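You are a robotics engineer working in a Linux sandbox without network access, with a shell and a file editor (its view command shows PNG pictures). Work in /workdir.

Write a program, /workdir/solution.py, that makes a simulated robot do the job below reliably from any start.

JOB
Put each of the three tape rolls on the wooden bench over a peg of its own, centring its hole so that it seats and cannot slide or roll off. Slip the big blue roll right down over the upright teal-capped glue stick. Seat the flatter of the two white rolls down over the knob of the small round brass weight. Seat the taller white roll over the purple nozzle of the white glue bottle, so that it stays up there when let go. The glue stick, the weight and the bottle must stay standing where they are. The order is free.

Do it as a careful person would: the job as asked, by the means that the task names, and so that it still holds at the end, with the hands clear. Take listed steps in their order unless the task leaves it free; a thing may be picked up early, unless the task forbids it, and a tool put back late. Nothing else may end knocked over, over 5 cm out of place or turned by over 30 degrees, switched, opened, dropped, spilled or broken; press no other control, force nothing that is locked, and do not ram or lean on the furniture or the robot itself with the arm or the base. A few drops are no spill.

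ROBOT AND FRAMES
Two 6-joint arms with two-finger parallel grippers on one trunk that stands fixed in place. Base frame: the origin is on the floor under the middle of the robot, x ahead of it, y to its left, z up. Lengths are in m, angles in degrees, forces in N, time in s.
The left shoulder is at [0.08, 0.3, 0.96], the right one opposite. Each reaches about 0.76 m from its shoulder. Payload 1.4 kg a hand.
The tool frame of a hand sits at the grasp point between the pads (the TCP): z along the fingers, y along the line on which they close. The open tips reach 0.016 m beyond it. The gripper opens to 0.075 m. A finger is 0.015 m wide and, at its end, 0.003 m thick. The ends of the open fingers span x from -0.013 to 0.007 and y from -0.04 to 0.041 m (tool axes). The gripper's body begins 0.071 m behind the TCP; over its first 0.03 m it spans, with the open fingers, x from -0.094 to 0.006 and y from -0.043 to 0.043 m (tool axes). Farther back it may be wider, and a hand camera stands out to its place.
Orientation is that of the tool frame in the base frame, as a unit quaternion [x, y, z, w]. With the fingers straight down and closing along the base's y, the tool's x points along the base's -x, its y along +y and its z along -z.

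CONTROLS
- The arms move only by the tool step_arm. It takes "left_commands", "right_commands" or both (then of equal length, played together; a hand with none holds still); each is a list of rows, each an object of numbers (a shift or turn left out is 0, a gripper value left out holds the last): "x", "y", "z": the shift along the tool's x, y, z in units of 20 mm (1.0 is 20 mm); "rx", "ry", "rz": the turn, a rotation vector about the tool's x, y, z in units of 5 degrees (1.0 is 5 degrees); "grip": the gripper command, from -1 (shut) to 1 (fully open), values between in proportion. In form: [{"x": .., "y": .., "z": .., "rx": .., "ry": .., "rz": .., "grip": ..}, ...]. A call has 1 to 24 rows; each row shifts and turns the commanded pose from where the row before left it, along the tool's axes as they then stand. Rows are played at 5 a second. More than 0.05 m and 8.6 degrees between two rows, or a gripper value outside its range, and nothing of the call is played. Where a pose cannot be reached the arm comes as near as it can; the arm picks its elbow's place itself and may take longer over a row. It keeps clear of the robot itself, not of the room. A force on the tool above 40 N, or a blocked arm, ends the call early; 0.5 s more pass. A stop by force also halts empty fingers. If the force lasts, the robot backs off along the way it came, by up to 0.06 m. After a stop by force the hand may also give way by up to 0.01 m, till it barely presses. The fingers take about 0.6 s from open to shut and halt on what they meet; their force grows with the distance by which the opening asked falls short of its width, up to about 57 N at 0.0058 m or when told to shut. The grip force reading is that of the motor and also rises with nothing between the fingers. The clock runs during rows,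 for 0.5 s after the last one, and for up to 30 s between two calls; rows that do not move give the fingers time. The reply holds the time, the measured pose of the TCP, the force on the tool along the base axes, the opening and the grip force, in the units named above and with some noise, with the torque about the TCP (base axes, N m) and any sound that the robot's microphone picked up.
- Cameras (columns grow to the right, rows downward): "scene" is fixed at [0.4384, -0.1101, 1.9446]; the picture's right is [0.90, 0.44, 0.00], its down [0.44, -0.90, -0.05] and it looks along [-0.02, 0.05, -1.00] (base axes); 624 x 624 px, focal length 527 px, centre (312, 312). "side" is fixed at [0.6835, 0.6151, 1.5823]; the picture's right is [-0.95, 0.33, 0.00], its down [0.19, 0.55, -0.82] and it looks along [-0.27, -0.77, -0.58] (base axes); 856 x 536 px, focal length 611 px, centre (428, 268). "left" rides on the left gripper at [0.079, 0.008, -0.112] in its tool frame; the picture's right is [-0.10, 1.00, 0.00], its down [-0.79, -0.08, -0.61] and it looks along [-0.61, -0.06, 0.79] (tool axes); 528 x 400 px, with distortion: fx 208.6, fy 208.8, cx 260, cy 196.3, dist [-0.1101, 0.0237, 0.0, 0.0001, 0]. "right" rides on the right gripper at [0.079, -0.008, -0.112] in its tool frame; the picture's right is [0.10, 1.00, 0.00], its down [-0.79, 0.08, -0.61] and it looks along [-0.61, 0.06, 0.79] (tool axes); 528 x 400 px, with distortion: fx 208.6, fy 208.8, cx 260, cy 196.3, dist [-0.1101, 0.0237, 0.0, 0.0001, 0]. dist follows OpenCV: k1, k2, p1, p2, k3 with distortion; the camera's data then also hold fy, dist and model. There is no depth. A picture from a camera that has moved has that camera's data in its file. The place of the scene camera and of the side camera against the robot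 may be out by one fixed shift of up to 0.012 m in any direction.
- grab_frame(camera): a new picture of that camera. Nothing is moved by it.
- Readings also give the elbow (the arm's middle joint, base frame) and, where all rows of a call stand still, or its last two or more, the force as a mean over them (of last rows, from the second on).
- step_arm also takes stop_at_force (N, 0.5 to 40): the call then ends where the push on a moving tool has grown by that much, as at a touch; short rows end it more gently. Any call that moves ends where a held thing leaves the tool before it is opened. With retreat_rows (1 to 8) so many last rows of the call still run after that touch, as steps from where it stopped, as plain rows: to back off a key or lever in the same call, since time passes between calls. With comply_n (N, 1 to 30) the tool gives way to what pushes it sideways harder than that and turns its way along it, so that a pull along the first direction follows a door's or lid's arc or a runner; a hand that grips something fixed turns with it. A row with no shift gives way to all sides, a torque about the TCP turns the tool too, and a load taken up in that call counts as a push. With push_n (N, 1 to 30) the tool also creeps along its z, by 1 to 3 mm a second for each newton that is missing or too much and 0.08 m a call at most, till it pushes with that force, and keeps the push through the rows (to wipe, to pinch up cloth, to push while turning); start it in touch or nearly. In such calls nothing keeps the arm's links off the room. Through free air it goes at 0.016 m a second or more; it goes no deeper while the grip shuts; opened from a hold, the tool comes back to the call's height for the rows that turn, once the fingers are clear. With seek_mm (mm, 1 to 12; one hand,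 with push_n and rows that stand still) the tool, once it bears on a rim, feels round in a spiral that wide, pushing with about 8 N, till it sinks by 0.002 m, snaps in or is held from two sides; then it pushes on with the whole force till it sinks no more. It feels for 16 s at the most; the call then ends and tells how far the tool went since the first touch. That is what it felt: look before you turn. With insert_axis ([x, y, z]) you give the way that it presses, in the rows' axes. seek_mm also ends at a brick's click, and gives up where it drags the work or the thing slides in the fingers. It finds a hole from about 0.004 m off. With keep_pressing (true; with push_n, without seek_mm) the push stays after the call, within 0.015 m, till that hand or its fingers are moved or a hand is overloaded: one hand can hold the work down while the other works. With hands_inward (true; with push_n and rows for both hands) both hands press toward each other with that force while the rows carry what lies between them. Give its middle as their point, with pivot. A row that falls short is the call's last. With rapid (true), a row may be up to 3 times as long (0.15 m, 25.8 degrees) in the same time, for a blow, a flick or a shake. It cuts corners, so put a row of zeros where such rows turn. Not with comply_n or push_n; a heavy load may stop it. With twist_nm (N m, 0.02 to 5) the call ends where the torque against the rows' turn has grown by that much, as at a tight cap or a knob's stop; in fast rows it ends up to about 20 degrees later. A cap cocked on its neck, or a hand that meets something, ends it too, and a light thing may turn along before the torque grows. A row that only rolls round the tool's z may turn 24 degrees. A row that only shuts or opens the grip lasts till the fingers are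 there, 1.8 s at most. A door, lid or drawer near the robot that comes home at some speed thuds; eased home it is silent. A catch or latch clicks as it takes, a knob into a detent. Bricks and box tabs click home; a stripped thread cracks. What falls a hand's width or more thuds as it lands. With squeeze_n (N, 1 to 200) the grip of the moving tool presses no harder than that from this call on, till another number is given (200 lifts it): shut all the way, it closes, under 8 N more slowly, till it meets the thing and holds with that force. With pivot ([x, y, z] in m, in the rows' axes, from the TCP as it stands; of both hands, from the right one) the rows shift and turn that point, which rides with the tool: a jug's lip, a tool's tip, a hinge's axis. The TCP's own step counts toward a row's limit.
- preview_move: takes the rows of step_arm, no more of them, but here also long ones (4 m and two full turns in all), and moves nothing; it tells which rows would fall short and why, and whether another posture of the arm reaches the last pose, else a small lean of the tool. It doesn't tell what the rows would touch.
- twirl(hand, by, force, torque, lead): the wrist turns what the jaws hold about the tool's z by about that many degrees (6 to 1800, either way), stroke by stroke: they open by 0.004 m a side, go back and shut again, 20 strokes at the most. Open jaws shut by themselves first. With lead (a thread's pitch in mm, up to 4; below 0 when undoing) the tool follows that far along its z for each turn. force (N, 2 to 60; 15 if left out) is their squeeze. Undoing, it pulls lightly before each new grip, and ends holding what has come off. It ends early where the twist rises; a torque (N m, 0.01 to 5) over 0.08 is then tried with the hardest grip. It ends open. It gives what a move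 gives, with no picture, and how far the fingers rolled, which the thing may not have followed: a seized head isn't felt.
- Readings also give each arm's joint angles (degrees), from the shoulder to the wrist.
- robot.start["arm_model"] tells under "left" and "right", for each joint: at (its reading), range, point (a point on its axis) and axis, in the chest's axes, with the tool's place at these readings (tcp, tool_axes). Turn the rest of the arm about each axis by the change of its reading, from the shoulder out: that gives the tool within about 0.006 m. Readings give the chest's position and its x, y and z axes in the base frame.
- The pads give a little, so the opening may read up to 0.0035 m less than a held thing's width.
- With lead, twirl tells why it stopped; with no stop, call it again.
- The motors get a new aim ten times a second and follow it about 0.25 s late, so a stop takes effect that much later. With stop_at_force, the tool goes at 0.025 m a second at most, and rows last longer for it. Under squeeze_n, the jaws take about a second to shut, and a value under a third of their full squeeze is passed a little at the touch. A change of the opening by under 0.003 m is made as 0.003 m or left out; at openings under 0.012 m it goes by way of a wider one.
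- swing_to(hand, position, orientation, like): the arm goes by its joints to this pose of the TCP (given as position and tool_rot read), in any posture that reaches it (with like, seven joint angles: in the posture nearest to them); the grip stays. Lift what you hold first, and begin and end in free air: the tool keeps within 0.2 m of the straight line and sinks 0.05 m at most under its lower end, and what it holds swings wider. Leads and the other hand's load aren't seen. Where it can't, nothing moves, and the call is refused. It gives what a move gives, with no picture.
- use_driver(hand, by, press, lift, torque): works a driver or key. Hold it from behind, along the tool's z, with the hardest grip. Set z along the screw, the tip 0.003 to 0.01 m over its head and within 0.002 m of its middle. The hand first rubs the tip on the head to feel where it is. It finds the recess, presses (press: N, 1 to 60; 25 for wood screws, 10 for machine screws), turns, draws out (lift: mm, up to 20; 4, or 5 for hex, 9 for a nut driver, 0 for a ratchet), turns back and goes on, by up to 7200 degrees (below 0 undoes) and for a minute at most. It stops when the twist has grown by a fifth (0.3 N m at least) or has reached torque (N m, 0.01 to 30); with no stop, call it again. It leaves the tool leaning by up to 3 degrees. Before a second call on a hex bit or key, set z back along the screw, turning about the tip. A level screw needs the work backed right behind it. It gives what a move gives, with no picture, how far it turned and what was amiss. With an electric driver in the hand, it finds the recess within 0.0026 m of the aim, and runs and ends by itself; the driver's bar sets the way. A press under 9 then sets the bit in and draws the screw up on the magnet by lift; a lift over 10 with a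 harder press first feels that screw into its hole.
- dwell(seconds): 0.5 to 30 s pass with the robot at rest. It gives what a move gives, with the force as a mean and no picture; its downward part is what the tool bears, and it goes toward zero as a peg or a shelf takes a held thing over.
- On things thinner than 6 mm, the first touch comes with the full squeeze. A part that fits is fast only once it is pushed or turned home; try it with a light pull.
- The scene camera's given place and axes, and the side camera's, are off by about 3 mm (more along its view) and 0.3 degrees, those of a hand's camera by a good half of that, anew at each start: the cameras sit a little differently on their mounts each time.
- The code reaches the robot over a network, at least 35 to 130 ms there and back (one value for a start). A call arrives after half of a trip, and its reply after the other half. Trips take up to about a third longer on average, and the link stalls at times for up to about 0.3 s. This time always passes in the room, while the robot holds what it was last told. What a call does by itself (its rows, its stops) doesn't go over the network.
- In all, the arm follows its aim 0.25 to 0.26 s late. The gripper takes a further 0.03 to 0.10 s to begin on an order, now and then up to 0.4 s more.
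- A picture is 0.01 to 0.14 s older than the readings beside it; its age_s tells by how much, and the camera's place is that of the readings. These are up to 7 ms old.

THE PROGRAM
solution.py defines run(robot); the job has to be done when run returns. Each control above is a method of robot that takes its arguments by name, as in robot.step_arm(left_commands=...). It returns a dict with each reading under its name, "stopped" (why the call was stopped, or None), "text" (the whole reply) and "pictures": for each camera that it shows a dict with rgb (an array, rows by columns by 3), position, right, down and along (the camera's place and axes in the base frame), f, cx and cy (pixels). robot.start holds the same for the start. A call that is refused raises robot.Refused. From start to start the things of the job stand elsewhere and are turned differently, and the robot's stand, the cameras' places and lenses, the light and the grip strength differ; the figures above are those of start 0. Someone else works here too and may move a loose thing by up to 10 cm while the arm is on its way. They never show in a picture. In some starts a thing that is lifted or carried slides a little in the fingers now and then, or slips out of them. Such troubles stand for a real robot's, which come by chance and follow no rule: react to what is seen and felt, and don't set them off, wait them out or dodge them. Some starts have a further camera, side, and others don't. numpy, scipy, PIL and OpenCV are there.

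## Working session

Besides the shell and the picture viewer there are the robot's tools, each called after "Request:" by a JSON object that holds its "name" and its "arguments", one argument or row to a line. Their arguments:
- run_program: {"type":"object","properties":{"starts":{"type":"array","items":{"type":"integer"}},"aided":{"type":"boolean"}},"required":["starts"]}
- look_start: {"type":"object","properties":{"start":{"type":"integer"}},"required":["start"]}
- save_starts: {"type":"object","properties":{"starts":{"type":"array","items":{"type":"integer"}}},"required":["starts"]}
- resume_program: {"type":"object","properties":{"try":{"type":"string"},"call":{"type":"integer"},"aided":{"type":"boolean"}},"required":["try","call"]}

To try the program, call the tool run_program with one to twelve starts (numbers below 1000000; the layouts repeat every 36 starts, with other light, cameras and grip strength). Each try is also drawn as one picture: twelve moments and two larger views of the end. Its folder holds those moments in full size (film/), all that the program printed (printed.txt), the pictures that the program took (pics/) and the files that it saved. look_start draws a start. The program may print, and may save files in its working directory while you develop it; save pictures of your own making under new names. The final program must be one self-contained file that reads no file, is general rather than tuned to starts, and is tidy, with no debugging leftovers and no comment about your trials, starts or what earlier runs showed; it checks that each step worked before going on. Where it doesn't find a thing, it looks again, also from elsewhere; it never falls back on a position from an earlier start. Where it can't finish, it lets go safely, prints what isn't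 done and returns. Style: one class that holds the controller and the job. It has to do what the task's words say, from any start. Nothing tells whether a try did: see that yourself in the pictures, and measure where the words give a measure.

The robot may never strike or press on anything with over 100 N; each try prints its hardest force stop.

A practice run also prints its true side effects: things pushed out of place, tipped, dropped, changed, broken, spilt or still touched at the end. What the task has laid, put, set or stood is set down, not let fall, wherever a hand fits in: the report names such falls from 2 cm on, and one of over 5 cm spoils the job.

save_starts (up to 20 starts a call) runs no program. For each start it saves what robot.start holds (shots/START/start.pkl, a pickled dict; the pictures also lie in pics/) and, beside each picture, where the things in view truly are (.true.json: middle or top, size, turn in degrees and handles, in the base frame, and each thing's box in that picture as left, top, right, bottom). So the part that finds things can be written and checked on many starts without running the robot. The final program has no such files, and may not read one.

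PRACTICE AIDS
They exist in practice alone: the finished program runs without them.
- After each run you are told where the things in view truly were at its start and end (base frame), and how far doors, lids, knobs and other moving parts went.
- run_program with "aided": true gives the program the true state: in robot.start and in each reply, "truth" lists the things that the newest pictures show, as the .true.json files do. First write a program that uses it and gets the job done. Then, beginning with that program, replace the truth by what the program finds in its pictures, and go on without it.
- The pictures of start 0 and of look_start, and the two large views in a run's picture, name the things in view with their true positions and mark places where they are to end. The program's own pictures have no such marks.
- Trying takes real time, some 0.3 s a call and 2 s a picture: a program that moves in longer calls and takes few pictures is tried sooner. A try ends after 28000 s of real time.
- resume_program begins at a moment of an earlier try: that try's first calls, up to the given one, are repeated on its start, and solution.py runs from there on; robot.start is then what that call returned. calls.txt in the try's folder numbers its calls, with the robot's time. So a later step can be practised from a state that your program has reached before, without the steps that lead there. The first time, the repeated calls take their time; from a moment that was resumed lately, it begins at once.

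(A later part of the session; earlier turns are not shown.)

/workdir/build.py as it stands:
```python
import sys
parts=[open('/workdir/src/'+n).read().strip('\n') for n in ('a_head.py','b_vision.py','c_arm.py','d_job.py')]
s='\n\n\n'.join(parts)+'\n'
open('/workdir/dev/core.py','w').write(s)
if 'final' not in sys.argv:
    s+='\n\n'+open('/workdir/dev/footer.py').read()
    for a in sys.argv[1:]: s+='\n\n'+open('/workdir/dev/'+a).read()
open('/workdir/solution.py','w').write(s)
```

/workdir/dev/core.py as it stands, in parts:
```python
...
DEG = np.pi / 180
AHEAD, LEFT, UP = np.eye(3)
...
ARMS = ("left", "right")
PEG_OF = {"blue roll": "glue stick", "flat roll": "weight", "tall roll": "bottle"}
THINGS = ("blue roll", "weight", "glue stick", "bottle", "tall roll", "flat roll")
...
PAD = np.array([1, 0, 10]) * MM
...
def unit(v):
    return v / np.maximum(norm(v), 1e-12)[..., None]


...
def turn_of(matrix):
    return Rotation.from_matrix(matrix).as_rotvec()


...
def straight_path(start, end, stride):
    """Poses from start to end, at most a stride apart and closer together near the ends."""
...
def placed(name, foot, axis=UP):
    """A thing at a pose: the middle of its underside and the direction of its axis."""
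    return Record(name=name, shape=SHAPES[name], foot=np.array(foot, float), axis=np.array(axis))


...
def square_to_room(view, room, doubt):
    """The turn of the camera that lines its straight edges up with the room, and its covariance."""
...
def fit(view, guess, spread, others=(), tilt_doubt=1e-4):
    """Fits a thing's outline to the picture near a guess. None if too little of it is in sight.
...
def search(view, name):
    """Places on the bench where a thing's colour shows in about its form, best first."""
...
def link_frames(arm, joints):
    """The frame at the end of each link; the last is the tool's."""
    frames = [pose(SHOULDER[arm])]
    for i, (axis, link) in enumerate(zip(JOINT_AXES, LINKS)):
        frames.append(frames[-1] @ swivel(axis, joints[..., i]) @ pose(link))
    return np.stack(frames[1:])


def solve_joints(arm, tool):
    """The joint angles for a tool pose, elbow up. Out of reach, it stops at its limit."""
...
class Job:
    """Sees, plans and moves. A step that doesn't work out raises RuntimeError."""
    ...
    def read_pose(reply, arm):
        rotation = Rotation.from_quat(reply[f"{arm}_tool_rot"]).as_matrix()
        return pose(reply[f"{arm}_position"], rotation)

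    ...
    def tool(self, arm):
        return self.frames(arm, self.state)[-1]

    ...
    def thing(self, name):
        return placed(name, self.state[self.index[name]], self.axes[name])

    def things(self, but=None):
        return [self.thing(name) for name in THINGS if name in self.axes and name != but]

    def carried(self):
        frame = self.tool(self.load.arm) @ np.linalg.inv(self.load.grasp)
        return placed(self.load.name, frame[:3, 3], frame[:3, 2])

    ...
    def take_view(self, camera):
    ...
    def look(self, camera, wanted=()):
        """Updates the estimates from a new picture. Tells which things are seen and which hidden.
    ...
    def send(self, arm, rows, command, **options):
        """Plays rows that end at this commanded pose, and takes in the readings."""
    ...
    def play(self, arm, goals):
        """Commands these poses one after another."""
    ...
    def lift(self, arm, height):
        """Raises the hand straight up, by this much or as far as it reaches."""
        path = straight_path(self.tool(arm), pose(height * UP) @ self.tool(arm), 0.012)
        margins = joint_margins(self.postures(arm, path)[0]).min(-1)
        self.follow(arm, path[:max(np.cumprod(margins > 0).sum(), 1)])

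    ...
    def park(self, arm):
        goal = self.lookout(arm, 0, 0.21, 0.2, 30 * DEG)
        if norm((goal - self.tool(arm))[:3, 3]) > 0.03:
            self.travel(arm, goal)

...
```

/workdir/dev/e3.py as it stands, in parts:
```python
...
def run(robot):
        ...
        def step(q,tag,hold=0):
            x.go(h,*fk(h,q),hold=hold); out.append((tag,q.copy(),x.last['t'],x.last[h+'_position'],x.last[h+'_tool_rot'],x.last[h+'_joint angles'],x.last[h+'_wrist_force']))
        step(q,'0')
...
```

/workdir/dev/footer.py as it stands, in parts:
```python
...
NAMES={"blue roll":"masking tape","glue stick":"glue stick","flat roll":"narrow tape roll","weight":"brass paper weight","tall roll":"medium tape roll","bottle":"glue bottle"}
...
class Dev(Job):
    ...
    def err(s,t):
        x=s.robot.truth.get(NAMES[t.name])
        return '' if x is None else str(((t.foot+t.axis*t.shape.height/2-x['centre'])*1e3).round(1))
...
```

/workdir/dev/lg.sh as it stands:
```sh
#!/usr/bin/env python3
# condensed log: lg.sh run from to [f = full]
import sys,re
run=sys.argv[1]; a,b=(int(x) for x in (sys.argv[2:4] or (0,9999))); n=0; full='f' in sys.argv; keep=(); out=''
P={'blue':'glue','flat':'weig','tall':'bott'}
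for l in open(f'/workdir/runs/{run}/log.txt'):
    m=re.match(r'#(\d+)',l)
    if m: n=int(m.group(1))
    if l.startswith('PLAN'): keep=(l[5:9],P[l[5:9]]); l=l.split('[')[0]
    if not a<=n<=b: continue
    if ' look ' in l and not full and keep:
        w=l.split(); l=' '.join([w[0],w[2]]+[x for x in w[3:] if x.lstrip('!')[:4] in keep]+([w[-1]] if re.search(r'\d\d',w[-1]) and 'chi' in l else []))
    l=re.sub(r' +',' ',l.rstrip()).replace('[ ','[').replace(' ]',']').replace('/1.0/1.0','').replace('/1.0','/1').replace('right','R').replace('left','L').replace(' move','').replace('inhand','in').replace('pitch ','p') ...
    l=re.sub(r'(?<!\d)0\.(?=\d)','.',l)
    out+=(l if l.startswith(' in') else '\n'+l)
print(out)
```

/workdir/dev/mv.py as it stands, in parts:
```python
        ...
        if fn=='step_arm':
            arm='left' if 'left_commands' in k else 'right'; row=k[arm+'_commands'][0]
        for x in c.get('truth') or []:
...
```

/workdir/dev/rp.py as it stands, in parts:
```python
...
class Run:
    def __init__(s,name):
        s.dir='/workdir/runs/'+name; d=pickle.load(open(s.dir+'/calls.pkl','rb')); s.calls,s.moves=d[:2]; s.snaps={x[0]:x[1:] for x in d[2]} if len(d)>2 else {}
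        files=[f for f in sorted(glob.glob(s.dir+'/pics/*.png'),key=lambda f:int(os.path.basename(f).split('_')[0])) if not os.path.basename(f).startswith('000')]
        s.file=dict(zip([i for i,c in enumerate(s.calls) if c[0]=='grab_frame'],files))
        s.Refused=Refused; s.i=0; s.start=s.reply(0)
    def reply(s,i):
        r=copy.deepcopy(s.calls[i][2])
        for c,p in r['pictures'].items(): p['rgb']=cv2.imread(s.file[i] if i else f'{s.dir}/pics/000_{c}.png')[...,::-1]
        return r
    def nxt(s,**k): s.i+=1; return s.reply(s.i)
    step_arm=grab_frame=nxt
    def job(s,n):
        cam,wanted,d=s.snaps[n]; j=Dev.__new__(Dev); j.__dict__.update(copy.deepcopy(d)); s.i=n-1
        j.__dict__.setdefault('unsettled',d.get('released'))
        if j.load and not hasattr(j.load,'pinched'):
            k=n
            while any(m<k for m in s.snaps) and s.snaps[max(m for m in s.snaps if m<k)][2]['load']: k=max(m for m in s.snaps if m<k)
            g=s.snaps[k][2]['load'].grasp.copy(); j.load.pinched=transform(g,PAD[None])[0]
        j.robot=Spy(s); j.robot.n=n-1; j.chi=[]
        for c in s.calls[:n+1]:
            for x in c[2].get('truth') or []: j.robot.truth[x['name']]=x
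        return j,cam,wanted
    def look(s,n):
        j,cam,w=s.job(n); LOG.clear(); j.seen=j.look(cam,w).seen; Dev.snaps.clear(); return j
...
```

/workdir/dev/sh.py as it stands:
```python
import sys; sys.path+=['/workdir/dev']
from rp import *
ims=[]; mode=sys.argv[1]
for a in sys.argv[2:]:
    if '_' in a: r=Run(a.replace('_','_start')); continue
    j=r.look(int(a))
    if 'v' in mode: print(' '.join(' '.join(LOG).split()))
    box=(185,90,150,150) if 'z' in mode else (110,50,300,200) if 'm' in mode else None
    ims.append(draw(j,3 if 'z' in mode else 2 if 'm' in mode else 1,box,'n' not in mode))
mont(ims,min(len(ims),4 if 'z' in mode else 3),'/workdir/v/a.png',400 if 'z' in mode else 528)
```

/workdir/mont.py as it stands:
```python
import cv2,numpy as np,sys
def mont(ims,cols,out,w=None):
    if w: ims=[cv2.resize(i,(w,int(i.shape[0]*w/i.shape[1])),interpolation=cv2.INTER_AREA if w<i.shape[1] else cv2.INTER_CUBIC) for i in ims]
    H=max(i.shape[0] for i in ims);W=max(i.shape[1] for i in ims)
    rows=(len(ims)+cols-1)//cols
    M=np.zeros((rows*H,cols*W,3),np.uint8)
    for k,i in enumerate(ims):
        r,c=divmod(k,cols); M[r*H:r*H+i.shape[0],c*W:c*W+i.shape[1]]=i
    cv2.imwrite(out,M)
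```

```bash
cd /workdir && python3 dev/sh.py m 017_46 19 22 25 27 46 017_8 101 && cat > dev/tr.py <<'E'
# tr.py run name lo hi : true pose of a roll with the readings
import sys; sys.path+=['/workdir/dev']
from rp import *
r=Run(sys.argv[1].replace('_','_start')); roll=sys.argv[2]+' roll'; lo,hi=map(int,sys.argv[3:5]); arm=None
mv={m[0]:m for m in r.moves}
for n,(fn,k,c) in enumerate(r.calls):
    if fn=='step_arm': arm='left' if 'left_commands' in k else 'right'
    if lo<=n<=hi and fn=='step_arm':
        t={x['name']:x for x in c.get('truth') or []}.get(NAMES[roll])
        T=Job.read_pose(c,arm); q=solve_joints(arm,T)
        print(n,'tcp',T[:3,3]*1e3,'q',q/DEG,'F',c[arm+'_wrist_force'],*((np.array(t['centre'])*1e3,t['tilt']) if t else ()),*(('want',mv[n][4][1:4]/DEG,'cmd',mv[n][6][1:4]/DEG) if n in mv else ()))
E
python3 dev/tr.py 017_46 blue 17 47; python3 dev/tr.py 017_8 blue 100 107
```

```text
17 tcp [396.6 139.3 888. ] q [-30.9   3.9 115.2  22.7 -15.9 -14.8] F [0.1, 0.7, 0.8] [400. 174. 893.] 0
18 tcp [393.9 140.4 922.5] q [-30.9   0.4 109.9  32.4 -15.9 -15. ] F [-3.3, 2.6, -2.8] [397. 175. 927.] 1 want [  0.5 109.9  31.4] cmd [  0.4 109.6  31.4]
21 tcp [494.3 131.1 993. ] q [-19.4   5.6  98.1  20.    5.9   3. ] F [-4.0, 1.0, -3.0] [519. 160. 992.] 27 want [ 5.5 97.5 19.4] cmd [ 5.4 97.3 18.6]
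24 tcp [ 568.4  105.1 1014.5] q [-17.6  30.   54.9  49.2  14.   11.5] F [4.9, -3.0, 0.0] [ 597.  130. 1008.] 18 want [29.9 55.3 49.1] cmd [29.7 54.7 47.8]
26 tcp [ 569.9  103.1 1005.1] q [-17.8  30.9  55.3  48.5  14.   11.5] F [-2.0, 1.0, -3.3] [599. 129. 999.] 18 want [30.7 55.  48.9] cmd [30.5 54.6 47.5]
28 tcp [570.6 101.8 992.1] q [-18.1  31.4  57.2  46.6  13.6  12.2] F [2.1, 0.0, 1.1] [600. 128. 986.] 17 want [32.  57.3 46.6] cmd [31.5 56.8 45.4]
29 tcp [573.4  98.  956.6] q [-19.   37.6  52.6  50.6  11.6  12.9] F [2.6, -0.4, 0.9] [602. 126. 948.] 12 want [37.6 52.6 51.3] cmd [37.2 52.1 50. ]
30 tcp [574.6 100.  925.6] q [-19.3  42.4  49.6  53.2  10.2  14. ] F [5.1, -1.7, 2.0] [603. 128. 916.] 7 want [42.6 49.7 53.5] cmd [42.2 49.2 52.8]
31 tcp [577.5  98.5 918. ] q [-19.5  44.2  47.8  53.9   9.6  14.1] F [-0.3, 0.4, -0.3] [606. 127. 911.] 9 want [44.7 48.3 54.5] cmd [44.5 47.9 54. ]
32 tcp [576.9  96.4 916.4] q [-19.9  44.5  47.5  54.1   9.2  14.1] F [-9.3, 2.9, -0.9] [606. 127. 911.] 9 want [45.2 48.  54.7] cmd [45.4 47.9 54.6]
33 tcp [576.3  98.7 916. ] q [-19.5  43.6  49.4  52.7   9.6  14.1] F [6.3, -3.1, 2.6] [606. 127. 910.] 10 want [42.7 50.1 53.5] cmd [43.3 50.2 53.8]
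34 tcp [580.6  97.8 915.7] q [-19.6  45.   46.9  53.9   9.1  14.1] F [3.6, -2.2, 3.3] [610. 127. 910.] 10 want [44.9 48.6 54.5] cmd [45.5 48.7 54.8]
35 tcp [573.8  99.4 915.7] q [-19.5  43.4  49.7  53.1   9.9  14.2] F [7.2, -1.8, 0.9] [604. 129. 910.] 10 want [43.  49.7 53.7] cmd [43.6 50.4 54.4]
36 tcp [574.5  98.7 909.6] q [-19.6  45.2  47.5  54.8   9.5  14.2] F [1.5, -0.3, 2.8] [604. 128. 906.] 14 want [45.2 48.1 54.7] cmd [45.8 48.8 55.5]
37 tcp [575.   99.1 908.6] q [-19.6  45.   48.   54.3   9.5  14.3] F [2.1, -0.8, 5.3] [604. 128. 905.] 14 want [45.7 47.8 55. ] cmd [46.3 48.9 55.6]
38 tcp [573.5  97.8 908.2] q [-19.8  44.1  49.9  52.6   9.5  14.2] F [-6.8, 2.6, -0.1] [604. 128. 905.] 14 want [44.  49.2 54.1] cmd [45.1 50.3 55.2]
39 tcp [574.1  98.7 907.8] q [-19.7  45.   48.2  54.2   9.2  14.2] F [-7.8, 2.5, 1.7] [603. 128. 905.] 14 want [45.5 48.2 54.7] cmd [46.5 49.3 55.9]
40 tcp [574.1  99.8 908. ] q [-19.5  44.5  49.2  53.4   9.7  14.2] F [3.3, -2.1, 5.4] [603. 128. 905.] 14 want [44.5 48.4 54.4] cmd [45.6 49.6 55.6]
41 tcp [574.3  98.8 908. ] q [-19.6  45.   48.1  54.2   9.4  14.3] F [-6.7, 3.1, 1.5] [603. 128. 905.] 14 want [45.9 47.4 55.1] cmd [46.9 48.6 56.2]
42 tcp [574.1 100.1 907.9] q [-19.5  44.1  50.   52.6   9.4  14.2] F [-4.5, 0.3, 1.7] [603. 128. 905.] 14 want [44.1 49.2 54.1] cmd [45.2 50.2 55.3]
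43 tcp [573.8  98.4 907.7] q [-19.7  44.8  48.6  53.9   9.4  14.3] F [-7.3, 2.5, 2.3] [603. 128. 905.] 14 want [45.5 48.2 54.8] cmd [46.5 49.3 55.9]
44 tcp [567.9 100.2 899.5] q [-19.7  45.5  48.4  55.4   9.4  14.2] F [-1.4, 0.9, 1.5] [603. 128. 905.] 14
45 tcp [558.1 105.3 961.6] q [-19.6  57.1  10.8  87.9   9.4  14. ] F [7.4, -3.5, 0.9] [592. 126. 892.] 0 want [52.8 13.2 83.3] cmd [53.9 14.3 84.5]
47 tcp [ 265.2  308.9 1059.3] q [  1.1 -24.1  91.9  87.7  -1.5   0.5] F [-2.5, 1.5, -6.2] [592. 126. 892.] 0 want [-22.2  87.7  90.1] cmd [-24.1  90.5  88. ]
100 tcp [ 717.5  112.8 1002.3] q [-20.8  54.   32.6  25.8 -20.8  -1.6] F [-8.9, 3.3, -4.0] [ 709.   67. 1011.] 23 want [54.3 32.6 25.5] cmd [53.7 32.4 24.2]
102 tcp [717.8 111.4 984.5] q [-20.9  55.   33.9  24.5 -21.   -2. ] F [-0.3, 0.7, 1.0] [710.  67. 994.] 22 want [55.7 33.6 24.9] cmd [55.3 33.4 23.4]
103 tcp [719.7 111.3 948.9] q [-20.4  61.4  25.3  32.6 -19.5  -3.9] F [-4.1, 1.6, -2.0] [713.  66. 956.] 20 want [62.2 24.  33.8] cmd [61.8 23.8 32.4]
104 tcp [719.6 112.7 913. ] q [-20.   67.6  18.   38.4 -18.7  -4.8] F [9.1, -4.0, -0.4] [709.  67. 916.] 15 want [67.7 16.5 39.4] cmd [67.9 15.4 38.8]
105 tcp [712.6 116.9 879.3] q [-19.7  74.1   9.1  46.4 -18.1  -5.4] F [-0.5, 1.0, -2.7] [712.  67. 918.] 15 want [72.2  9.5 43.9] cmd [72.4  9.  44. ]
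106 tcp [721.5 112.9 911.1] q [-19.8  70.2  12.9  41.5 -18.1  -5.4] F [-13.5, 4.8, -0.3] [712.  67. 892.] 0
107 tcp [ 688.9  125.2 1040.9] q [-19.7  57.8   9.   54.9 -18.1  -5.5] F [7.2, -3.4, 2.0] [712.  67. 892.] 0 want [58.6  9.5 56.5] cmd [57.5  9.  54.9]
```

View /workdir/v/a.png

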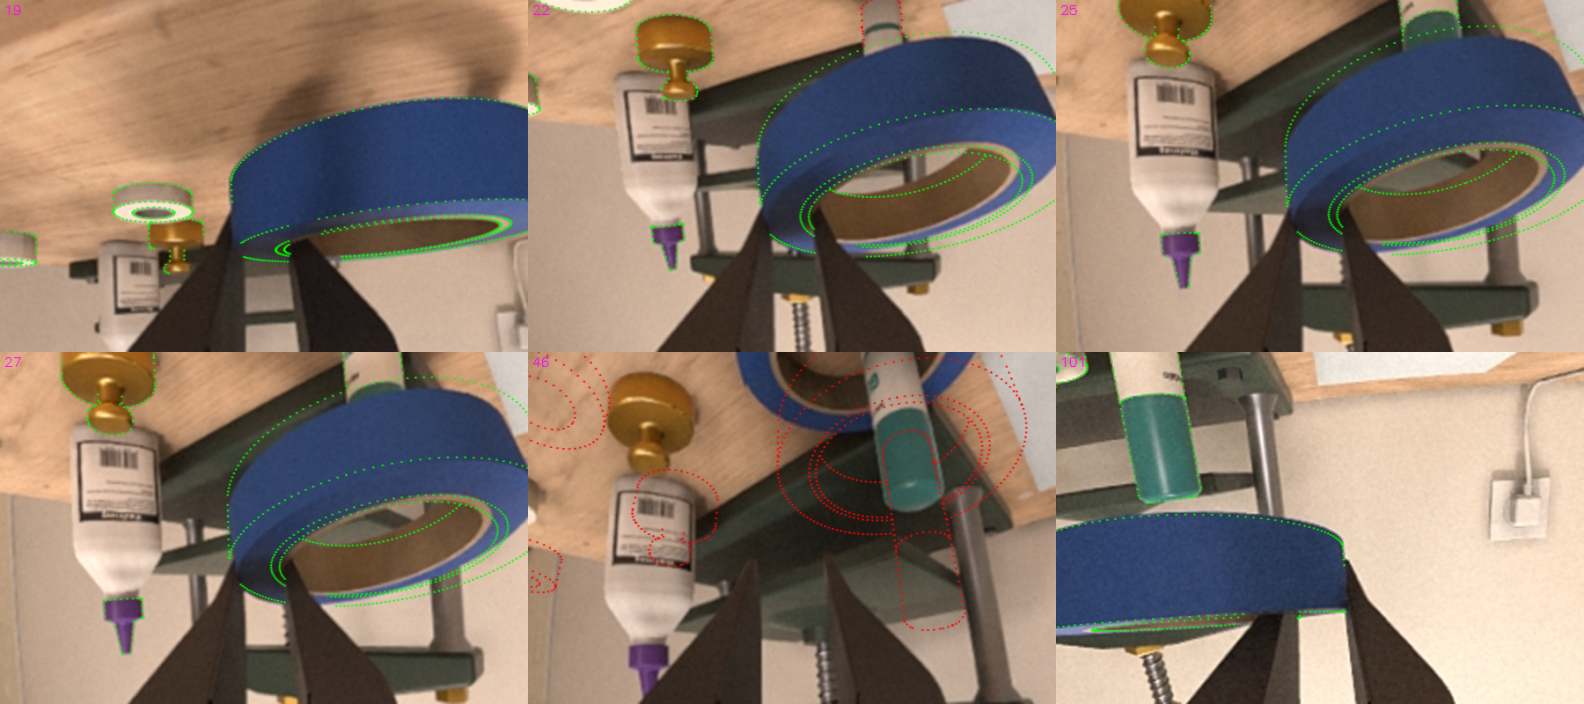

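```bash
cd /workdir && cat > dev/q1.py <<'E'
import sys; sys.path+=['/workdir/dev']
from rp import *
for run,ns in (('017_start46',range(43,48)),('017_start8',range(103,109))):
    r=Run(run)
    for n in ns:
        fn,k,c=r.calls[n]
        print(n,fn,{a:b for a,b in c.items() if a in ('t','left_position','left_joint angles','left_elbow','stopped')},[(a,np.round(p['position'],4).tolist(),np.round(p['along'],3).tolist(),p.get('age_s')) for a,p in c['pictures'].items()], len(k.get('left_commands',[])))
    print(r.calls[ns[2]][2]['text'][:900])
    print(r.calls[ns[3]][2].keys())
E
python3 dev/q1.py
```

```text
43 step_arm {'stopped': None, 't': 92.7, 'left_position': [0.5738, 0.0984, 0.9077], 'left_joint angles': [19.7, 44.9, 0.0, 62.2, 40.2, 80.6, -14.3], 'left_elbow': [0.2539, 0.23, 1.147]} [] 4
44 step_arm {'stopped': None, 't': 93.9, 'left_position': [0.5679, 0.1002, 0.8995], 'left_joint angles': [19.7, 45.5, 0.0, 62.2, 41.6, 80.6, -14.2], 'left_elbow': [0.256, 0.23, 1.145]} [] 2
45 step_arm {'stopped': None, 't': 97.4, 'left_position': [0.5581, 0.1053, 0.9616], 'left_joint angles': [19.6, 57.3, 0.0, 24.3, 74.3, 80.6, -14.0], 'left_elbow': [0.288, 0.2191, 1.1028]} [] 14
46 grab_frame {'stopped': None} [('left', [0.469, 0.1845, 1.0255], [0.672, -0.59, -0.447], 0.053)] 0
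47 step_arm {'stopped': None, 't': 104.1, 'left_position': [0.2652, 0.3089, 1.0593], 'left_joint angles': [-1.1, -24.1, 0.0, 105.7, 73.9, 91.5, -0.4], 'left_elbow': [-0.0279, 0.298, 1.2009]} [] 24
t: 97.4
left_position: [0.5581, 0.1053, 0.9616]
left_tool_rot: [0.298, 0.928, -0.09, 0.204]
left_wrist_force: [7.4, -3.5, 0.9]
left_ft_torque: [0.07, 0.09, 0.01]
left_gripper_width: 0.0269
left_gripper_force: 0.0
left_joint angles: [19.6, 57.3, 0.0, 24.3, 74.3, 80.6, -14.0]
left_elbow: [0.288, 0.2191, 1.1028]
right_position: [0.2707, -0.2988, 1.0809]
right_tool_rot: [-0.003, 0.965, 0.0, 0.26]
right_wrist_force: [0.0, 0.1, -0.2]
right_ft_torque: [-0.03, -0.02, -0.02]
right_gripper_width: 0.0749
right_gripper_force: 0.0
right_joint angles: [0.5, -26.3, 0.0, 103.2, 72.9, 90.2, 0.1]
right_elbow: [-0.0369, -0.3011, 1.1971]
left joints allow a turn about the tool's z of: [100.0, -130.0]
chest position: [-0.0001, -0.0, 0.96]
chest axes: [[1.0, 0.0, 0.0], [0.0, 1.0, 0.0], [0.0, 0.0, 1.0]]
dict_keys(['stopped', 'text', 'taken', 'truth', 'pictures'])
103 step_arm {'stopped': None, 't': 221.4, 'left_position': [0.7197, 0.1113, 0.9489], 'left_joint angles': [20.4, 61.5, 0.0, 38.8, 19.0, 109.6, 3.9], 'left_elbow': [0.2961, 0.212, 1.0859]} [] 8
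104 step_arm {'stopped': None, 't': 223.4, 'left_position': [0.7196, 0.1127, 0.913], 'left_joint angles': [20.0, 67.7, 0.0, 31.6, 24.8, 108.7, 4.8], 'left_elbow': [0.3081, 0.2101, 1.0599]} [] 7
105 step_arm {'stopped': None, 't': 224.8, 'left_position': [0.7126, 0.1169, 0.8793], 'left_joint angles': [19.7, 74.6, 0.0, 21.8, 33.3, 108.2, 5.4], 'left_elbow': [0.318, 0.207, 1.0299]} [] 4
106 step_arm {'stopped': None, 't': 226.1, 'left_position': [0.7215, 0.1129, 0.9111], 'left_joint angles': [19.8, 70.3, 0.0, 26.4, 27.9, 108.2, 5.4], 'left_elbow': [0.3129, 0.209, 1.0491]} [] 2
107 step_arm {'stopped': None, 't': 230.7, 'left_position': [0.6889, 0.1252, 1.0409], 'left_joint angles': [19.7, 57.9, 0.0, 22.4, 41.3, 108.1, 5.4], 'left_elbow': [0.2891, 0.218, 1.1001]} [] 20
108 grab_frame {'stopped': None} [('left', [0.5521, 0.1371, 1.029], [0.987, -0.096, 0.128], 0.036)] 0
t: 224.8
left_position: [0.7126, 0.1169, 0.8793]
left_tool_rot: [0.045, 0.895, 0.048, 0.441]
left_wrist_force: [-0.5, 1.0, -2.7]
left_ft_torque: [0.08, 0.05, 0.05]
left_gripper_width: 0.0181
left_gripper_force: 23.3
left_joint angles: [19.7, 74.6, 0.0, 21.8, 33.3, 108.2, 5.4]
left_elbow: [0.318, 0.207, 1.0299]
right_position: [0.2732, -0.3008, 1.0812]
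right_tool_rot: [0.008, 0.967, -0.008, 0.255]
right_wrist_force: [0.3, 0.2, 0.1]
right_ft_torque: [-0.01, 0.01, 0.02]
right_gripper_width: 0.0656
right_gripper_force: 0.0
right_joint angles: [0.6, -25.2, 0.0, 102.4, 73.3, 91.4, 1.2]
right_elbow: [-0.033, -0.3009, 1.1991]
left joints allow a turn about the tool's z of: [120.0, -110.0]
chest position: [-0.0, -0.0001, 0.9601]
chest axes: [[1.0, 0.0, 0.0], [0.0, 1.0, 0.0], [0.0, 0.0, 1.0]]
dict_keys(['stopped', 'text', 't', 'left_position', 'left_tool_rot', 'left_wrist_force', 'left_mean force', 'left_ft_torque', 'left_gripper_width', 'left_gripper_force', 'left_joint angles', 'left_elbow', 'right_position', 'right_tool_rot', 'right_wrist_force', 'right_mean force', 'right_ft_torque', 'right_gripper_width', 'right_gripper_force', 'right_joint angles', 'right_elbow', "left joints allow a turn about the tool's z of", 'chest position', 'chest axes', 'truth', 'pictures'])
```

```bash
cd /workdir && cat dev/x3.py; cat > dev/x4.py <<'E'
def work(s):
    s.look("scene", THINGS)
    for arm in ARMS:
        s.lift(arm, 0.12); s.park(arm)
    arm='left'
    for slope,q2 in ((150,48),(120,55)):
      for e in (30,22,16,12,9.5):
        q=np.array([8,q2-e/2+5,e,0,0,0])*DEG; q[3]=slope*DEG-q[1]-q[2]
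        q[3]=min(q[3],90*DEG)
        T=link_frames(arm,q)[-1]
        s.play(arm,straight_path(s.hands[arm].command,T,0.02))
        o=[s.hands[arm].joints[1:4]/DEG]
        for i in range(5):
            s.send(arm,[{'x':0.}],s.hands[arm].command); o.append(s.hands[arm].joints[1:4]/DEG)
        print(q[1:4]/DEG,*[str((x-q[1:4]/DEG).round(1)).replace('  ',' ') for x in o])
    s.park(arm)
Dev.work=work
E
python3 build.py x4.py
```

```text
_ch=Dev.choose
Dev.choose=lambda s,names:_ch(s,[n for n in names if n=='flat roll'])
```

Request:
{"name": "run_program", "arguments": {
  "starts": [8,46],
  "aided": true
}}

```text
start 8: the program ran to its end; ended at 81 s after 67 calls; force stops 0; side effects: none; picture: runs/018_start8/film.png
truly, at the start (base frame, m): masking tape middle [0.686, 0.238, 0.892], turned 136.0 degrees; glue stick middle [0.729, 0.054, 0.928], turned -180.0 degrees; narrow tape roll middle [0.552, -0.097, 0.886], turned -107.0 degrees; brass paper weight middle [0.743, -0.013, 0.902], turned 108.0 degrees; medium tape roll middle [0.542, -0.259, 0.892], turned 36.0 degrees; glue bottle middle [0.758, -0.222, 0.967], turned 125.0 degrees; light pad middle [0.71, 0.51, 0.888], turned -90.0 degrees; right press bench drawer middle [0.708, 0.133, 0.741], slid to 0.0 (shut 0.0, open 0.385); light pad key middle [0.62, 0.662, 0.897], slid to -0.0 (shut 0.0, open 0.002)
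truly, at the end (base frame, m): masking tape middle [0.686, 0.238, 0.892], turned 136.0 degrees; glue stick middle [0.729, 0.054, 0.928], turned -180.0 degrees; narrow tape roll middle [0.552, -0.097, 0.886], turned -107.0 degrees; brass paper weight middle [0.743, -0.013, 0.902], turned 108.0 degrees; medium tape roll middle [0.542, -0.259, 0.892], turned 36.0 degrees; glue bottle middle [0.758, -0.222, 0.967], turned 125.0 degrees
truly, parts that move: right press bench drawer slides from 0 (shut) to 385 (open) mm: 0 at the start, 0 to 0 on the way, 0 at the end; light pad key slides from 0 (shut) to 2 (open) mm: -0 at the start, -0 to -0 on the way, -0 at the end
[38. 30. 82.] [-0.2 -0.3 0.4] [-0.2 -0.3 0.4] [-0.2 -0.3 0.4] [-0.1 -0.4 0.5] [-0.1 -0.4 0.5] [-0.1 -0.4 0.5]
[42. 22. 86.] [-0.5 -0.  0. ] [-0.1 -1.1 0.6] [-0.1 -1.  0.5] [-0.2 -0.8 0.5] [-0.2 -0.8 0.4] [-0.2 -0.8 0.4]
[45. 16. 89.] [ 0. -0.5 0.8] [-0.3 0.5 0.2] [ 0.1 -0.2 0.7] [ 0.1 -0.2 0.7] [ 0. -0.1 0.6] [ 0. -0.2 0.6]
[47. 12. 90.] [-0.6 1.3 0. ] [-0.3 0.5 0.4] [-0.4 0.7 0.3] [-0.4 0.8 0.2] [-0.4 0.8 0.2] [-0.4 0.8 0.2]
[48.2  9.5 90. ] [-0.7 1.6 -0.5] [-1.  2. -0.8] [-1.  2. -0.8] [-1.  2. -0.8] [-0.9 2. -0.8] [-1.  2.1 -0.8]
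[45. 30. 45.] [-0.8 2.1 0.1] [-0.9 2.2 -0.1] [-0.8 2.1 -0.1] [-0.8 2. -0. ] [-0.8 1.9 0. ] [-0.8 2. -0.1]
[49. 22. 49.] [-0.6 0.1 -0.1] [-0.3 -0.7 0.1] [-0.4 -0.6 0. ] [-0.2 -1.  0.3] [-0.2 -0.9 0.3] [-0.2 -0.8 0.2]
[52. 16. 52.] [-1.3 1.6 -0.8] [-1.  0.9 -0.4] [-1.1 1. -0.5] [-1.1 1.2 -0.6] [-1.2 1.2 -0.6] [-1.2 1.3 -0.7]
[54. 12. 54.] [-0.8 1.6 -0.2] [-0.9 1.7 -0.3] [-0.9 1.7 -0.3] [-1.  1.9 -0.4] [-1.1 2. -0.4] [-0.5 0.8 0.3]
[55.2  9.5 55.2] [0.5 0.2 1.3] [ 0.8 -0.4 1. ] [ 0.8 -0.4 1. ] [ 0.7 -0.3 0.9] [ 0.6 -0.  0.8] [ 0.6 -0.  0.8]
calls 67 pics 1 t 81.3 real 54

start 46: the program ran to its end; ended at 51 s after 36 calls; force stops 0; side effects: none; picture: runs/018_start46/film.png
truly, at the start (base frame, m): masking tape middle [0.4, 0.175, 0.892], turned 5.0 degrees; glue stick middle [0.612, 0.131, 0.928], turned -40.0 degrees; narrow tape roll middle [0.469, 0.036, 0.886], turned -147.0 degrees; brass paper weight middle [0.553, 0.008, 0.902], turned 107.0 degrees; medium tape roll middle [0.503, -0.142, 0.892], turned 109.0 degrees; glue bottle middle [0.599, -0.075, 0.967], turned 20.0 degrees; right press bench drawer middle [0.558, 0.183, 0.741], slid to 0.0 (shut 0.0, open 0.385); light pad middle [0.56, 0.56, 0.888], turned -90.0 degrees; silicone release board middle [0.75, 0.255, 0.88], turned 0.0 degrees
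truly, at the end (base frame, m): masking tape middle [0.4, 0.175, 0.892], turned 5.0 degrees; glue stick middle [0.612, 0.131, 0.928], turned -40.0 degrees; narrow tape roll middle [0.469, 0.036, 0.886], turned -147.0 degrees; brass paper weight middle [0.553, 0.008, 0.902], turned 107.0 degrees; medium tape roll middle [0.503, -0.142, 0.892], turned 109.0 degrees; glue bottle middle [0.599, -0.075, 0.967], turned 20.0 degrees; silicone release board middle [0.75, 0.255, 0.88], turned 0.0 degrees; light pad middle [0.56, 0.56, 0.888], turned -90.0 degrees; light pad cord middle [0.844, 0.451, 0.906]; light pad plug middle [0.938, 0.43, 1.04], turned -90.0 degrees; right press bench drawer middle [0.558, 0.183, 0.741], slid to 0.0 (shut 0.0, open 0.385); heat press plug middle [0.938, 0.73, 1.04], turned -90.0 degrees; screw press platen middle [0.77, -0.04, 0.973], slid to 0.0 (shut 0.0, open 0.06); heat press cord middle [0.845, 0.778, 0.906]
truly, parts that move: right press bench drawer slides from 0 (shut) to 385 (open) mm: 0 at the start, 0 to 0 on the way, 0 at the end; screw press platen slides from 0 (shut) to 60 (open) mm: 0 at the start, 0 to 0 on the way, 0 at the end
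[38. 30. 82.] [-0.4 -0.1 0.2] [-0.6 0.2 -0.1] [-0.6 0.2 -0. ] [-0.6 0.2 -0. ] [-0.6 0.2 -0. ] [-0.6 0.2 -0. ]
[42. 22. 86.] [ 0.5 -0.9 1. ] [ 0.4 -0.8 0.9] [ 0.4 -0.8 0.9] [ 0.3 -0.7 0.8] [ 0.3 -0.7 0.8] [ 0.3 -0.6 0.7]
[45. 16. 89.] [0.5 0.2 1.1] [ 1.2 -1.3 1.3] [ 1.2 -1.3 1.3] [ 1.2 -1.3 1.3] [ 1.2 -1.3 1.3] [ 1.2 -1.3 1.3]
[47. 12. 90.] [ 2.6 -3.  3.2] [ 2.3 -3.  1.9] [ 2.4 -2.7 1.9] [ 2.6 -3.  2.2] [ 2.6 -3.  2.2] [ 2.6 -3.  2.2]
[48.2  9.5 90. ] [ 0.8 -0.5 0.9] [ 1. -0.5 1. ] [ 1. -0.5 1. ] [ 1. -0.5 1. ] [ 1. -0.5 1. ] [ 1. -0.5 1. ]
Traceback (most recent call last):
  File "solution.py", line 1563, in run
    job=Dev(spy); job.work()
                  ~~~~~~~~^^
  File "solution.py", line 1582, in work
    s.play(arm,straight_path(s.hands[arm].command,T,0.02))
    ~~~~~~^^^^^^^^^^^^^^^^^^^^^^^^^^^^^^^^^^^^^^^^^^^^^^^^
  File "solution.py", line 1117, in play
    self.send(arm, rows, command)
    ~~~~~~~~~^^^^^^^^^^^^^^^^^^^^
  File "solution.py", line 1549, in send
    try: super().send(arm,rows,*a,**o)
         ~~~~~~~~~~~~^^^^^^^^^^^^^^^^^
  File "solution.py", line 1097, in send
    raise RuntimeError(f"the {arm} arm was stopped: {reply['stopped']}")
RuntimeError: the left arm was stopped: stopped in row 9 (left hand): the arm was blocked; the commanded pose is now the measured one

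calls 36 pics 1 t 51.2 real 33
```

```bash
cd /workdir && python3 build.py && cat > dev/q2.py <<'E'
import sys; sys.path+=['/workdir/dev']
from rp import *
r=Run('017_start46')
j,cam,w=r.job(46); m0=j.mounts['left'].copy()
v=j.take_view('left'); print('mount change',(j.mounts['left']-m0)[:3,3]*1e3,turn_of(j.mounts['left'][:3,:3]@m0[:3,:3].T)/DEG)
for d in (2,5,10,20):
    x=square_to_room(v,j.room,d*DEG); print(d,x and x[0]/DEG)
print(r.calls[46][2]['text'],r.calls[46][2]['taken'])
for n in (43,44,45): print(n,np.array([[row.get(k,0) for k in ('x','y','z','rx','ry','rz')] for row in r.calls[n][1]['left_commands']]).round(2).tolist())
print(j.state[j.index['left','joints']]/DEG,j.state[j.index['left','sag']]/DEG,j.hands['left'].bias/DEG,j.hands['left'].slack/DEG)
import pickle
print([(x['range']) for x in r.start['arm_model']['left']['joints']] if 'joints' in r.start['arm_model']['left'] else r.start['arm_model']['left'].keys())
E
python3 dev/q2.py; python3 dev/sh.py fn 017_46 27 46 48
```

```text
mount change [-0.5 -0.   1.9] [-0.   0.1 -0.1]
2 [-2.7 -7.9 -0.1]
5 [-2.7 -7.9 -0.2]
10 [-2.7 -7.9 -0.2]
20 [-2.7 -7.9 -0.3]
taken 
43 [[0.4, -0.22, 0.62, 0.14, 0.39, 0.02], [0.0, -0.0, 0.0, -0.0, 0.0, -0.0], [0.0, -0.0, 0.0, 0.0, -0.0, 0.0], [-0.21, 0.16, -0.28, -0.08, -0.19, -0.03]]
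44 [[0.0, 0.0, 0.0, 0.0, 0.0, 0.0], [0.0, 0.0, 0.0, 0.0, 0.0, 0.0]]
45 [[0.2, -0.06, -0.06, 0.05, 0.21, -0.04], [-0.3, -0.0, -0.45, -0.04, -0.15, 0.03], [-0.15, -0.0, -0.25, -0.0, -0.0, 0.0], [-0.19, -0.0, -0.32, -0.0, -0.0, 0.0], [0.16, -0.01, 0.19, 0.07, 0.3, -0.05], [-0.26, -0.01, -0.43, 0.0, 0.0, -0.0], [-0.29, -0.01, -0.47, 0.0, 0.0, -0.0], [-0.3, -0.0, -0.5, 0.0, 0.0, -0.0], [-0.3, -0.01, -0.5, 0.0, 0.0, -0.0], [-0.3, -0.01, -0.49, 0.0, 0.0, -0.0], [-0.29, -0.0, -0.48, 0.0, 0.0, -0.0], [-0.0, 0.0, 0.0, 0.0, 0.0, 0.0], [-0.0, 0.0, 0.0, -0.0, 0.0, 0.0], [-0.2, 0.0, -0.29, -0.05, -0.19, 0.03]]
[ 0.8 -1.  -0.1 -4.9  2.4  1.1] [0.  0.8 0.4 1.  0.  0. ] [ 0.1 -2.   2.7 -2.1  0.   0.1] [0.3 0.8 0.1 0.3 0.4 0.2]
dict_keys(['at', 'range', 'point', 'axis', 'slides', 'tcp', 'tool_axes'])
```

View /workdir/v/a.png

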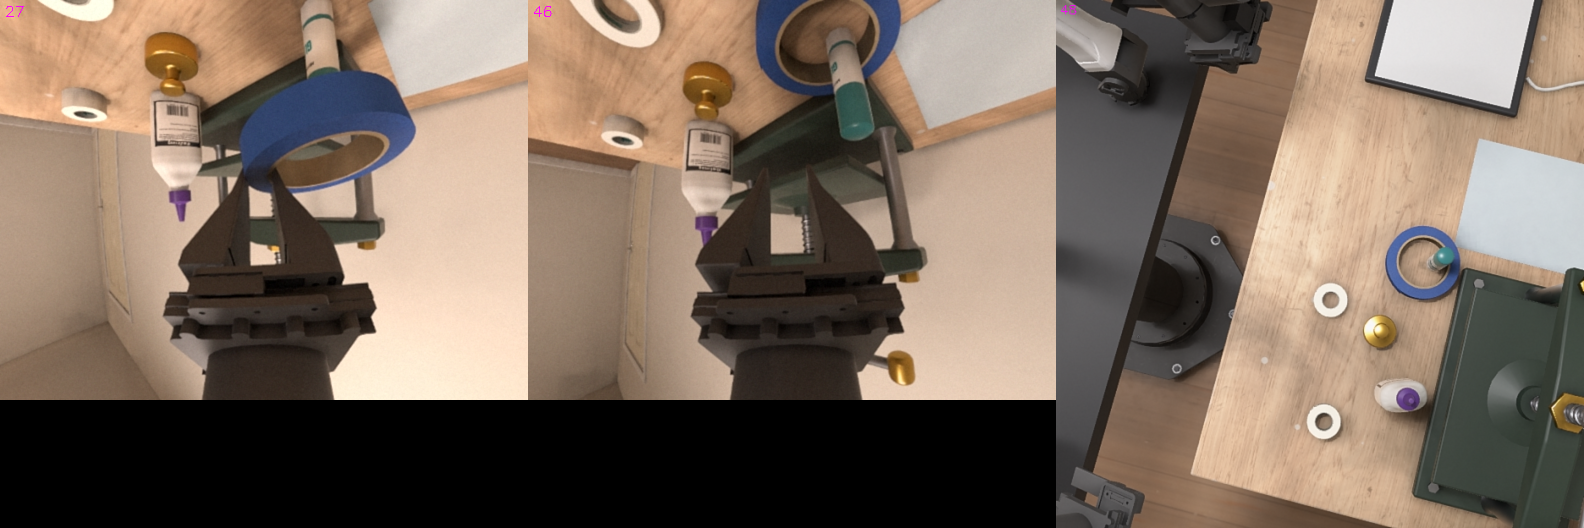

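```bash
cd /workdir && export OMP_NUM_THREADS=1 && cat > dev/q3.py <<'E'
# free in-hand fits from many guesses
import sys; sys.path+=['/workdir/dev']
from rp import *
rng=np.random.default_rng(0)
def describe(j,t):
    T=j.tool(j.load.arm); R=T[:3,:3]; a=t.axis@R; f=(t.foot-T[:3,3])@R
    ahead=unit(np.cross(LEFT,a)); pad=PAD-f
    return 'foot %s pitch %.1f side %.1f pad(ahead,up) %.1f %.1f'%(f*1e3,np.arctan2(-a[0],-a[2])/DEG,a[1]/DEG,pad@ahead*1e3,pad@a*1e3)
for a in sys.argv[1:]:
    if '_' in a: r=Run(a.replace('_','_start')); print(a); continue
    j=r.look(int(a)); v=j.view; e=j.carried(); out=[]
    for i in range(30):
        g=placed(e.name,e.foot+rng.normal(0,.005,3),unit(e.axis+rng.normal(0,.12,3)))
        for k in range(3):
            g=g and fit(v,g,np.eye(3)*(.003 if k==0 else .001)**2,j.things(),10*DEG)
        if g: out.append(g)
    out.sort(key=lambda t:-t.support)
    print(a,'now ',describe(j,e),'open',j.hands[j.load.arm].opening)
    for t in out[:1]: print('   %.2f'%t.support,describe(j,t),'err',j.err(t),j.err(j.thing(PEG_OF[t.name])),'n',sum(x.support>t.support-.05 for x in out))
E
python3 dev/q3.py 017_46 19 22 25 27; grep -h -B1 inhand runs/01[1247]*/log.txt | grep -c look; for f in runs/01[1247]*/log.txt; do python3 - $f <<'E'
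import sys,re
L=open(sys.argv[1]).read().split('\n'); name=None; o=[]; p0=None
for a,b in zip(L,L[1:]):
    if a.startswith('PLAN'): name=a[5:9]; p0=float(re.search(r'pitch (\d+)',a).group(1))
    if 'inhand' in b:
        m=re.search(name+r':([\d.]+)',a); p=float(re.search(r'pitch (-?[\d.]+)',b).group(1))
        if not m or float(m.group(1))<.72 or abs(p-p0)>6: o.append('%s %s %s %+.0f'%(a.split()[0],name,m and m.group(1),p-p0))
if o: print(sys.argv[1][5:-8],' | '.join(o))
E
done
```

```text
017_46
19 now  foot [13.8 45.5 15.9] pitch 44.9 side 0.0 pad(ahead,up) 4.9 13.2 open 0.0178
   1.00 foot [13.9 44.9 15.8] pitch 45.0 side 0.1 pad(ahead,up) 5.0 13.2 err [ 4.4 -5.6 -0.6] [ 4.6 -5.1  0.8] n 14
22 now  foot [19.8 45.5 25.6] pitch 34.7 side -0.0 pad(ahead,up) 6.6 23.5 open 0.0168
   0.93 foot [18.2 43.6 32.5] pitch 35.7 side 6.4 pad(ahead,up) 0.8 23.3 err [ 3.9 -4.7 -0.2] [ 4.7 -5.   0.8] n 9
25 now  foot [21.5 45.5 24.9] pitch 35.2 side -0.0 pad(ahead,up) 8.1 24.0 open 0.0168
   0.91 foot [18.2 43.2 32.9] pitch 35.8 side 6.4 pad(ahead,up) 0.5 23.7 err [ 4.4 -5.1  0.5] [ 5.  -4.7  0.8] n 12
27 now  foot [21.7 45.5 24.1] pitch 35.5 side -0.0 pad(ahead,up) 8.7 23.6 open 0.0168
   0.92 foot [18.  43.7 32.5] pitch 35.7 side 6.4 pad(ahead,up) 0.7 23.1 err [ 4.4 -4.4  0. ] [ 5.4 -4.6  0.8] n 11
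623
011_start10 #27 blue .15 +0 | #50 blue .10 +0 | #53 blue .09 +0 | #55 blue .12 +0 | #57 blue .14 +0 | #79 flat .21 +1 | #82 flat .23 +1 | #84 flat .28 +1 | #87 flat .30 +1 | #89 flat .29 -0 | #91 flat .33 +0 | #121 flat .35 -1 | #124 flat .33 -1 | #127 flat .38 -0 | #129 flat .22 -2 | #131 flat .31 -1 | #174 tall .26 +2 | #176 tall .30 +3 | #180 tall .29 +3
011_start11 #26 blue .22 +0 | #29 blue .21 +0 | #60 tall .21 -1 | #85 flat .32 -1
011_start12 #19 blue .25 +0 | #48 flat .23 -2 | #51 flat .25 -3 | #53 flat .22 -3 | #61 flat .27 -3 | #82 tall .42 +1
011_start13 #50 tall .21 -1 | #54 tall .24 +1 | #56 tall .21 +0 | #59 tall .31 +0
011_start14 #19 blue .21 +1 | #22 blue .17 +0 | #25 blue .19 +1 | #54 flat .38 -0 | #56 flat .37 +0 | #59 flat .36 +0 | #61 flat .35 +1 | #64 flat .34 +1 | #66 flat .32 +1 | #86 tall .29 +0 | #90 tall .24 +6 | #92 tall .25 +5 | #95 tall .28 +6
011_start15 #19 blue .12 +0 | #22 blue .13 +0 | #24 blue .15 +0 | #26 blue .14 +0 | #48 tall .32 -0 | #51 tall .29 +6 | #53 tall .32 -4 | #58 tall .29 -3 | #60 tall .29 +0 | #84 flat .19 +1 | #88 flat .23 +1 | #91 flat .26 +2 | #94 flat .23 +0 | #104 flat .25 +2 | #110 flat .23 +2 | #112 flat .26 +2 | #118 flat .29 +2 | #121 flat .21 +2 | #123 flat .23 +2 | #125 flat .19 +1 | #129 flat .25 +2 | #137 flat .17 +2 | #140 flat .22 +2 | #142 flat .20 +2 | #152 flat .19 +2 | #156 flat .27 +2 | #184 flat .24 -0 | #188 flat .25 -1 | #191 flat .32 -2 | #193 flat .28 -2 | #195 flat .28 -1
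011_start16 #82 tall .37 +0 | #86 tall .26 +1 | #88 tall .22 +1 | #91 tall .30 +1
011_start17 #19 flat .32 -0 | #22 flat .31 +0 | #27 flat .23 +0 | #49 blue .14 -0 | #52 blue .16 -0 | #54 blue .15 -0 | #57 blue .16 -1 | #59 blue .16 -1 | #81 tall .27 -1 | #84 tall .23 +2 | #86 tall .21 +3 | #89 tall .29 +3
011_start18 #82 tall .35 -0 | #86 tall .39 -1 | #88 tall .29 -2 | #91 tall .33 -1
011_start19 #80 tall .24 -0 | #83 tall .31 +0 | #85 tall .28 +1 | #89 tall .32 +1
011_start5 #25 blue .18 +0 | #28 blue .13 +0 | #31 blue .17 +0 | #35 blue .12 +0 | #39 blue .17 +0 | #43 blue .15 +0 | #47 blue .15 +0 | #51 blue .16 +0 | #54 blue .15 +0 | #56 blue .19 +0 | #58 blue .18 +0 | #74 blue .18 -0 | #77 blue .13 -0 | #80 blue .13 -0 | #82 blue .13 -0 | #105 flat .31 -0 | #136 tall .37 -1 | #139 tall .24 +2 | #141 tall .23 +2 | #144 tall .22 +1 | #146 tall .31 +2
011_start9 #21 blue .13 -0 | #24 blue .14 +0 | #26 blue .14 +0 | #29 blue .12 -0 | #85 tall .29 +3 | #87 tall .21 +3 | #92 tall .20 +3
012_start22 #102 tall .69 -1
017_start40 #53 blue .55 +0 | #55 blue .59 -19 | #59 blue .55 -17 | #61 blue .91 -16 | #63 blue .89 -16
017_start46 #22 blue .56 -10 | #25 blue .53 -10 | #27 blue .51 -10
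```

```bash
cd /workdir && export OMP_NUM_THREADS=1 && python3 dev/lg.sh 017_start40 47 72 | cut -c1-170; python3 dev/q3.py 017_40 50 53 55 59 61 63;  python3 dev/sh.py m 017_40 50 53 55 59 61 63
```

```text
#47 L 2 [-.2 -.1 -11.] off [.3 -.7 .6]
#48 grip L {'grip': -1.0} .0196
#49 L 5 [0. 0. 35.] off [-4.6 -.1 -8.5]
#50 L glue:.83/.9/.7 blue:.94/1/.8 in [14.1 45.5 14.7] p48.3 s.0 t1.6 rel [84.9 129.6 26.3] err [-3.7 -1.6 .8] [-2.9 -1.1 .5]
STEP seat
#51 scene glue:.75
#52 L 17 [-120.6 -79.1 68.5] off [-1.5 -.3 1.5]
#53 L glue:.82/.8/.9 !blue:.55/1/.9 in [14.1 45.5 14.7] p48.3 s.0 t8.3 rel [-44. 94.7 96.1] err [-15.4 4.6 10.5] [-2.9 -1.1 .5]
#54 L 11 [58.2 -66.7 21.5] off [-1. -.5 -5.6]
#55 L !glue:.67/.2/.7 blue:.59/1/.9 in [15.3 45.5 25.5] p29.1 s-.0 t36.3 rel [-6. -4.4 108.1] err [-9.9 4. 1.2] [-3. -1. .5]
#56 L 2 [0. 0. 11.8] off [.3 -0. -.1]
#57 scene glue:.82/1/.9
#58 L 11 [-13.5 9.5 3.9] off [1.7 .8 -.9]
#59 L glue:.93/.7/.7 blue:.55/.9/.9 1,1,1,10,2,0 in [17.6 45.5 23.4] p31.2 s.0 t16.4 rel [-12.7 3.1 118.4] err [-9.4 9.1 3.5] [-2.8 -.9 .5]
#60 L 1 [.8 -1.7 -6.5] off [-.3 -.3 1.6]
#61 L glue:.92/.0/.6 blue:.91/.9/.9 in [16.9 45.4 28.] p32.0 s.0 t16.6 rel [-10.1 -2.6 111.6] err [-6.8 5.4 1.7] [-2.7 -1. .5]
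#62 L 1 [-3.3 2.3 .5] off [1.9 -0. .5]
#63 L glue:.94/.0/.6 blue:.89/.9/.9 in [16.7 45.4 27.9] p32.0 s.0 t17.2 rel [-10.7 -1. 112.6] err [-6.4 5.1 1.6] [-2.7 -1. .5]
#64 L 8 [-1. 0. -22.3] off [-.9 -.4 1.1]
#65 L 5 [4.2 -1.7 -39.2] off [-1. -.5 1.5]
#66 L 5 [3.2 -.9 -32.5] off [.2 -.3 1.2]
#67 L 2 [.7 -.2 -13.8] off [-.2 -.5 .2]
#68 L 1 [.6 .3 -5.4] off [1.6 -.3 5.]
#69 grip L {'grip': -.28} .0269
#70 L 17 [0. 0. 132.] off [4.2 -1. 5.9]
#71 L blue:.96/1/.5 glue:.88/.9/.9
STEP park
#72 L 20 [-189.2 245.6 21.7] off [.9 .8 3.1]
017_40
50 now  foot [14.1 45.5 14.7] pitch 48.3 side -0.0 pad(ahead,up) 5.2 12.9 open 0.0196
   0.94 foot [13.3 46.  15.8] pitch 48.3 side -0.2 pad(ahead,up) 3.9 13.2 err [-2.3 -1.3  0.6] [-2.9 -1.1  0.5] n 18
53 now  foot [14.1 45.5 14.7] pitch 48.3 side -0.0 pad(ahead,up) 5.2 12.9 open 0.0168
   0.60 foot [18.7 34.1 18.4] pitch 37.8 side 6.3 pad(ahead,up) 8.8 13.6 err [-20.8  -4.2   4.2] [-2.9 -1.1  0.5] n 2
55 now  foot [15.3 45.5 25.5] pitch 29.1 side -0.0 pad(ahead,up) 5.0 20.5 open 0.0168
   0.94 foot [13.3 44.4 34.6] pitch 31.8 side 4.0 pad(ahead,up) -2.5 24.2 err [-2.3 -1.9 -0.4] [-3.  -1.   0.5] n 8
59 now  foot [17.6 45.5 23.4] pitch 31.2 side 0.0 pad(ahead,up) 7.2 20.1 open 0.0168
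   0.92 foot [12.8 44.4 34.8] pitch 31.9 side 4.0 pad(ahead,up) -3.1 24.2 err [-3.1 -0.9 -0.7] [-2.8 -0.9  0.5] n 9
61 now  foot [16.9 45.4 28. ] pitch 32.0 side -0.0 pad(ahead,up) 4.0 23.7 open 0.0168
   0.91 foot [13.3 44.6 34.7] pitch 32.0 side 4.0 pad(ahead,up) -2.7 24.3 err [-2.7 -0.9 -0. ] [-2.7 -1.   0.5] n 11
63 now  foot [16.7 45.4 27.9] pitch 32.0 side 0.0 pad(ahead,up) 3.9 23.5 open 0.0168
   0.90 foot [13.1 44.5 34.6] pitch 32.0 side 3.9 pad(ahead,up) -2.8 24.1 err [-2.4 -1.1 -0. ] [-2.7 -1.   0.5] n 10
```

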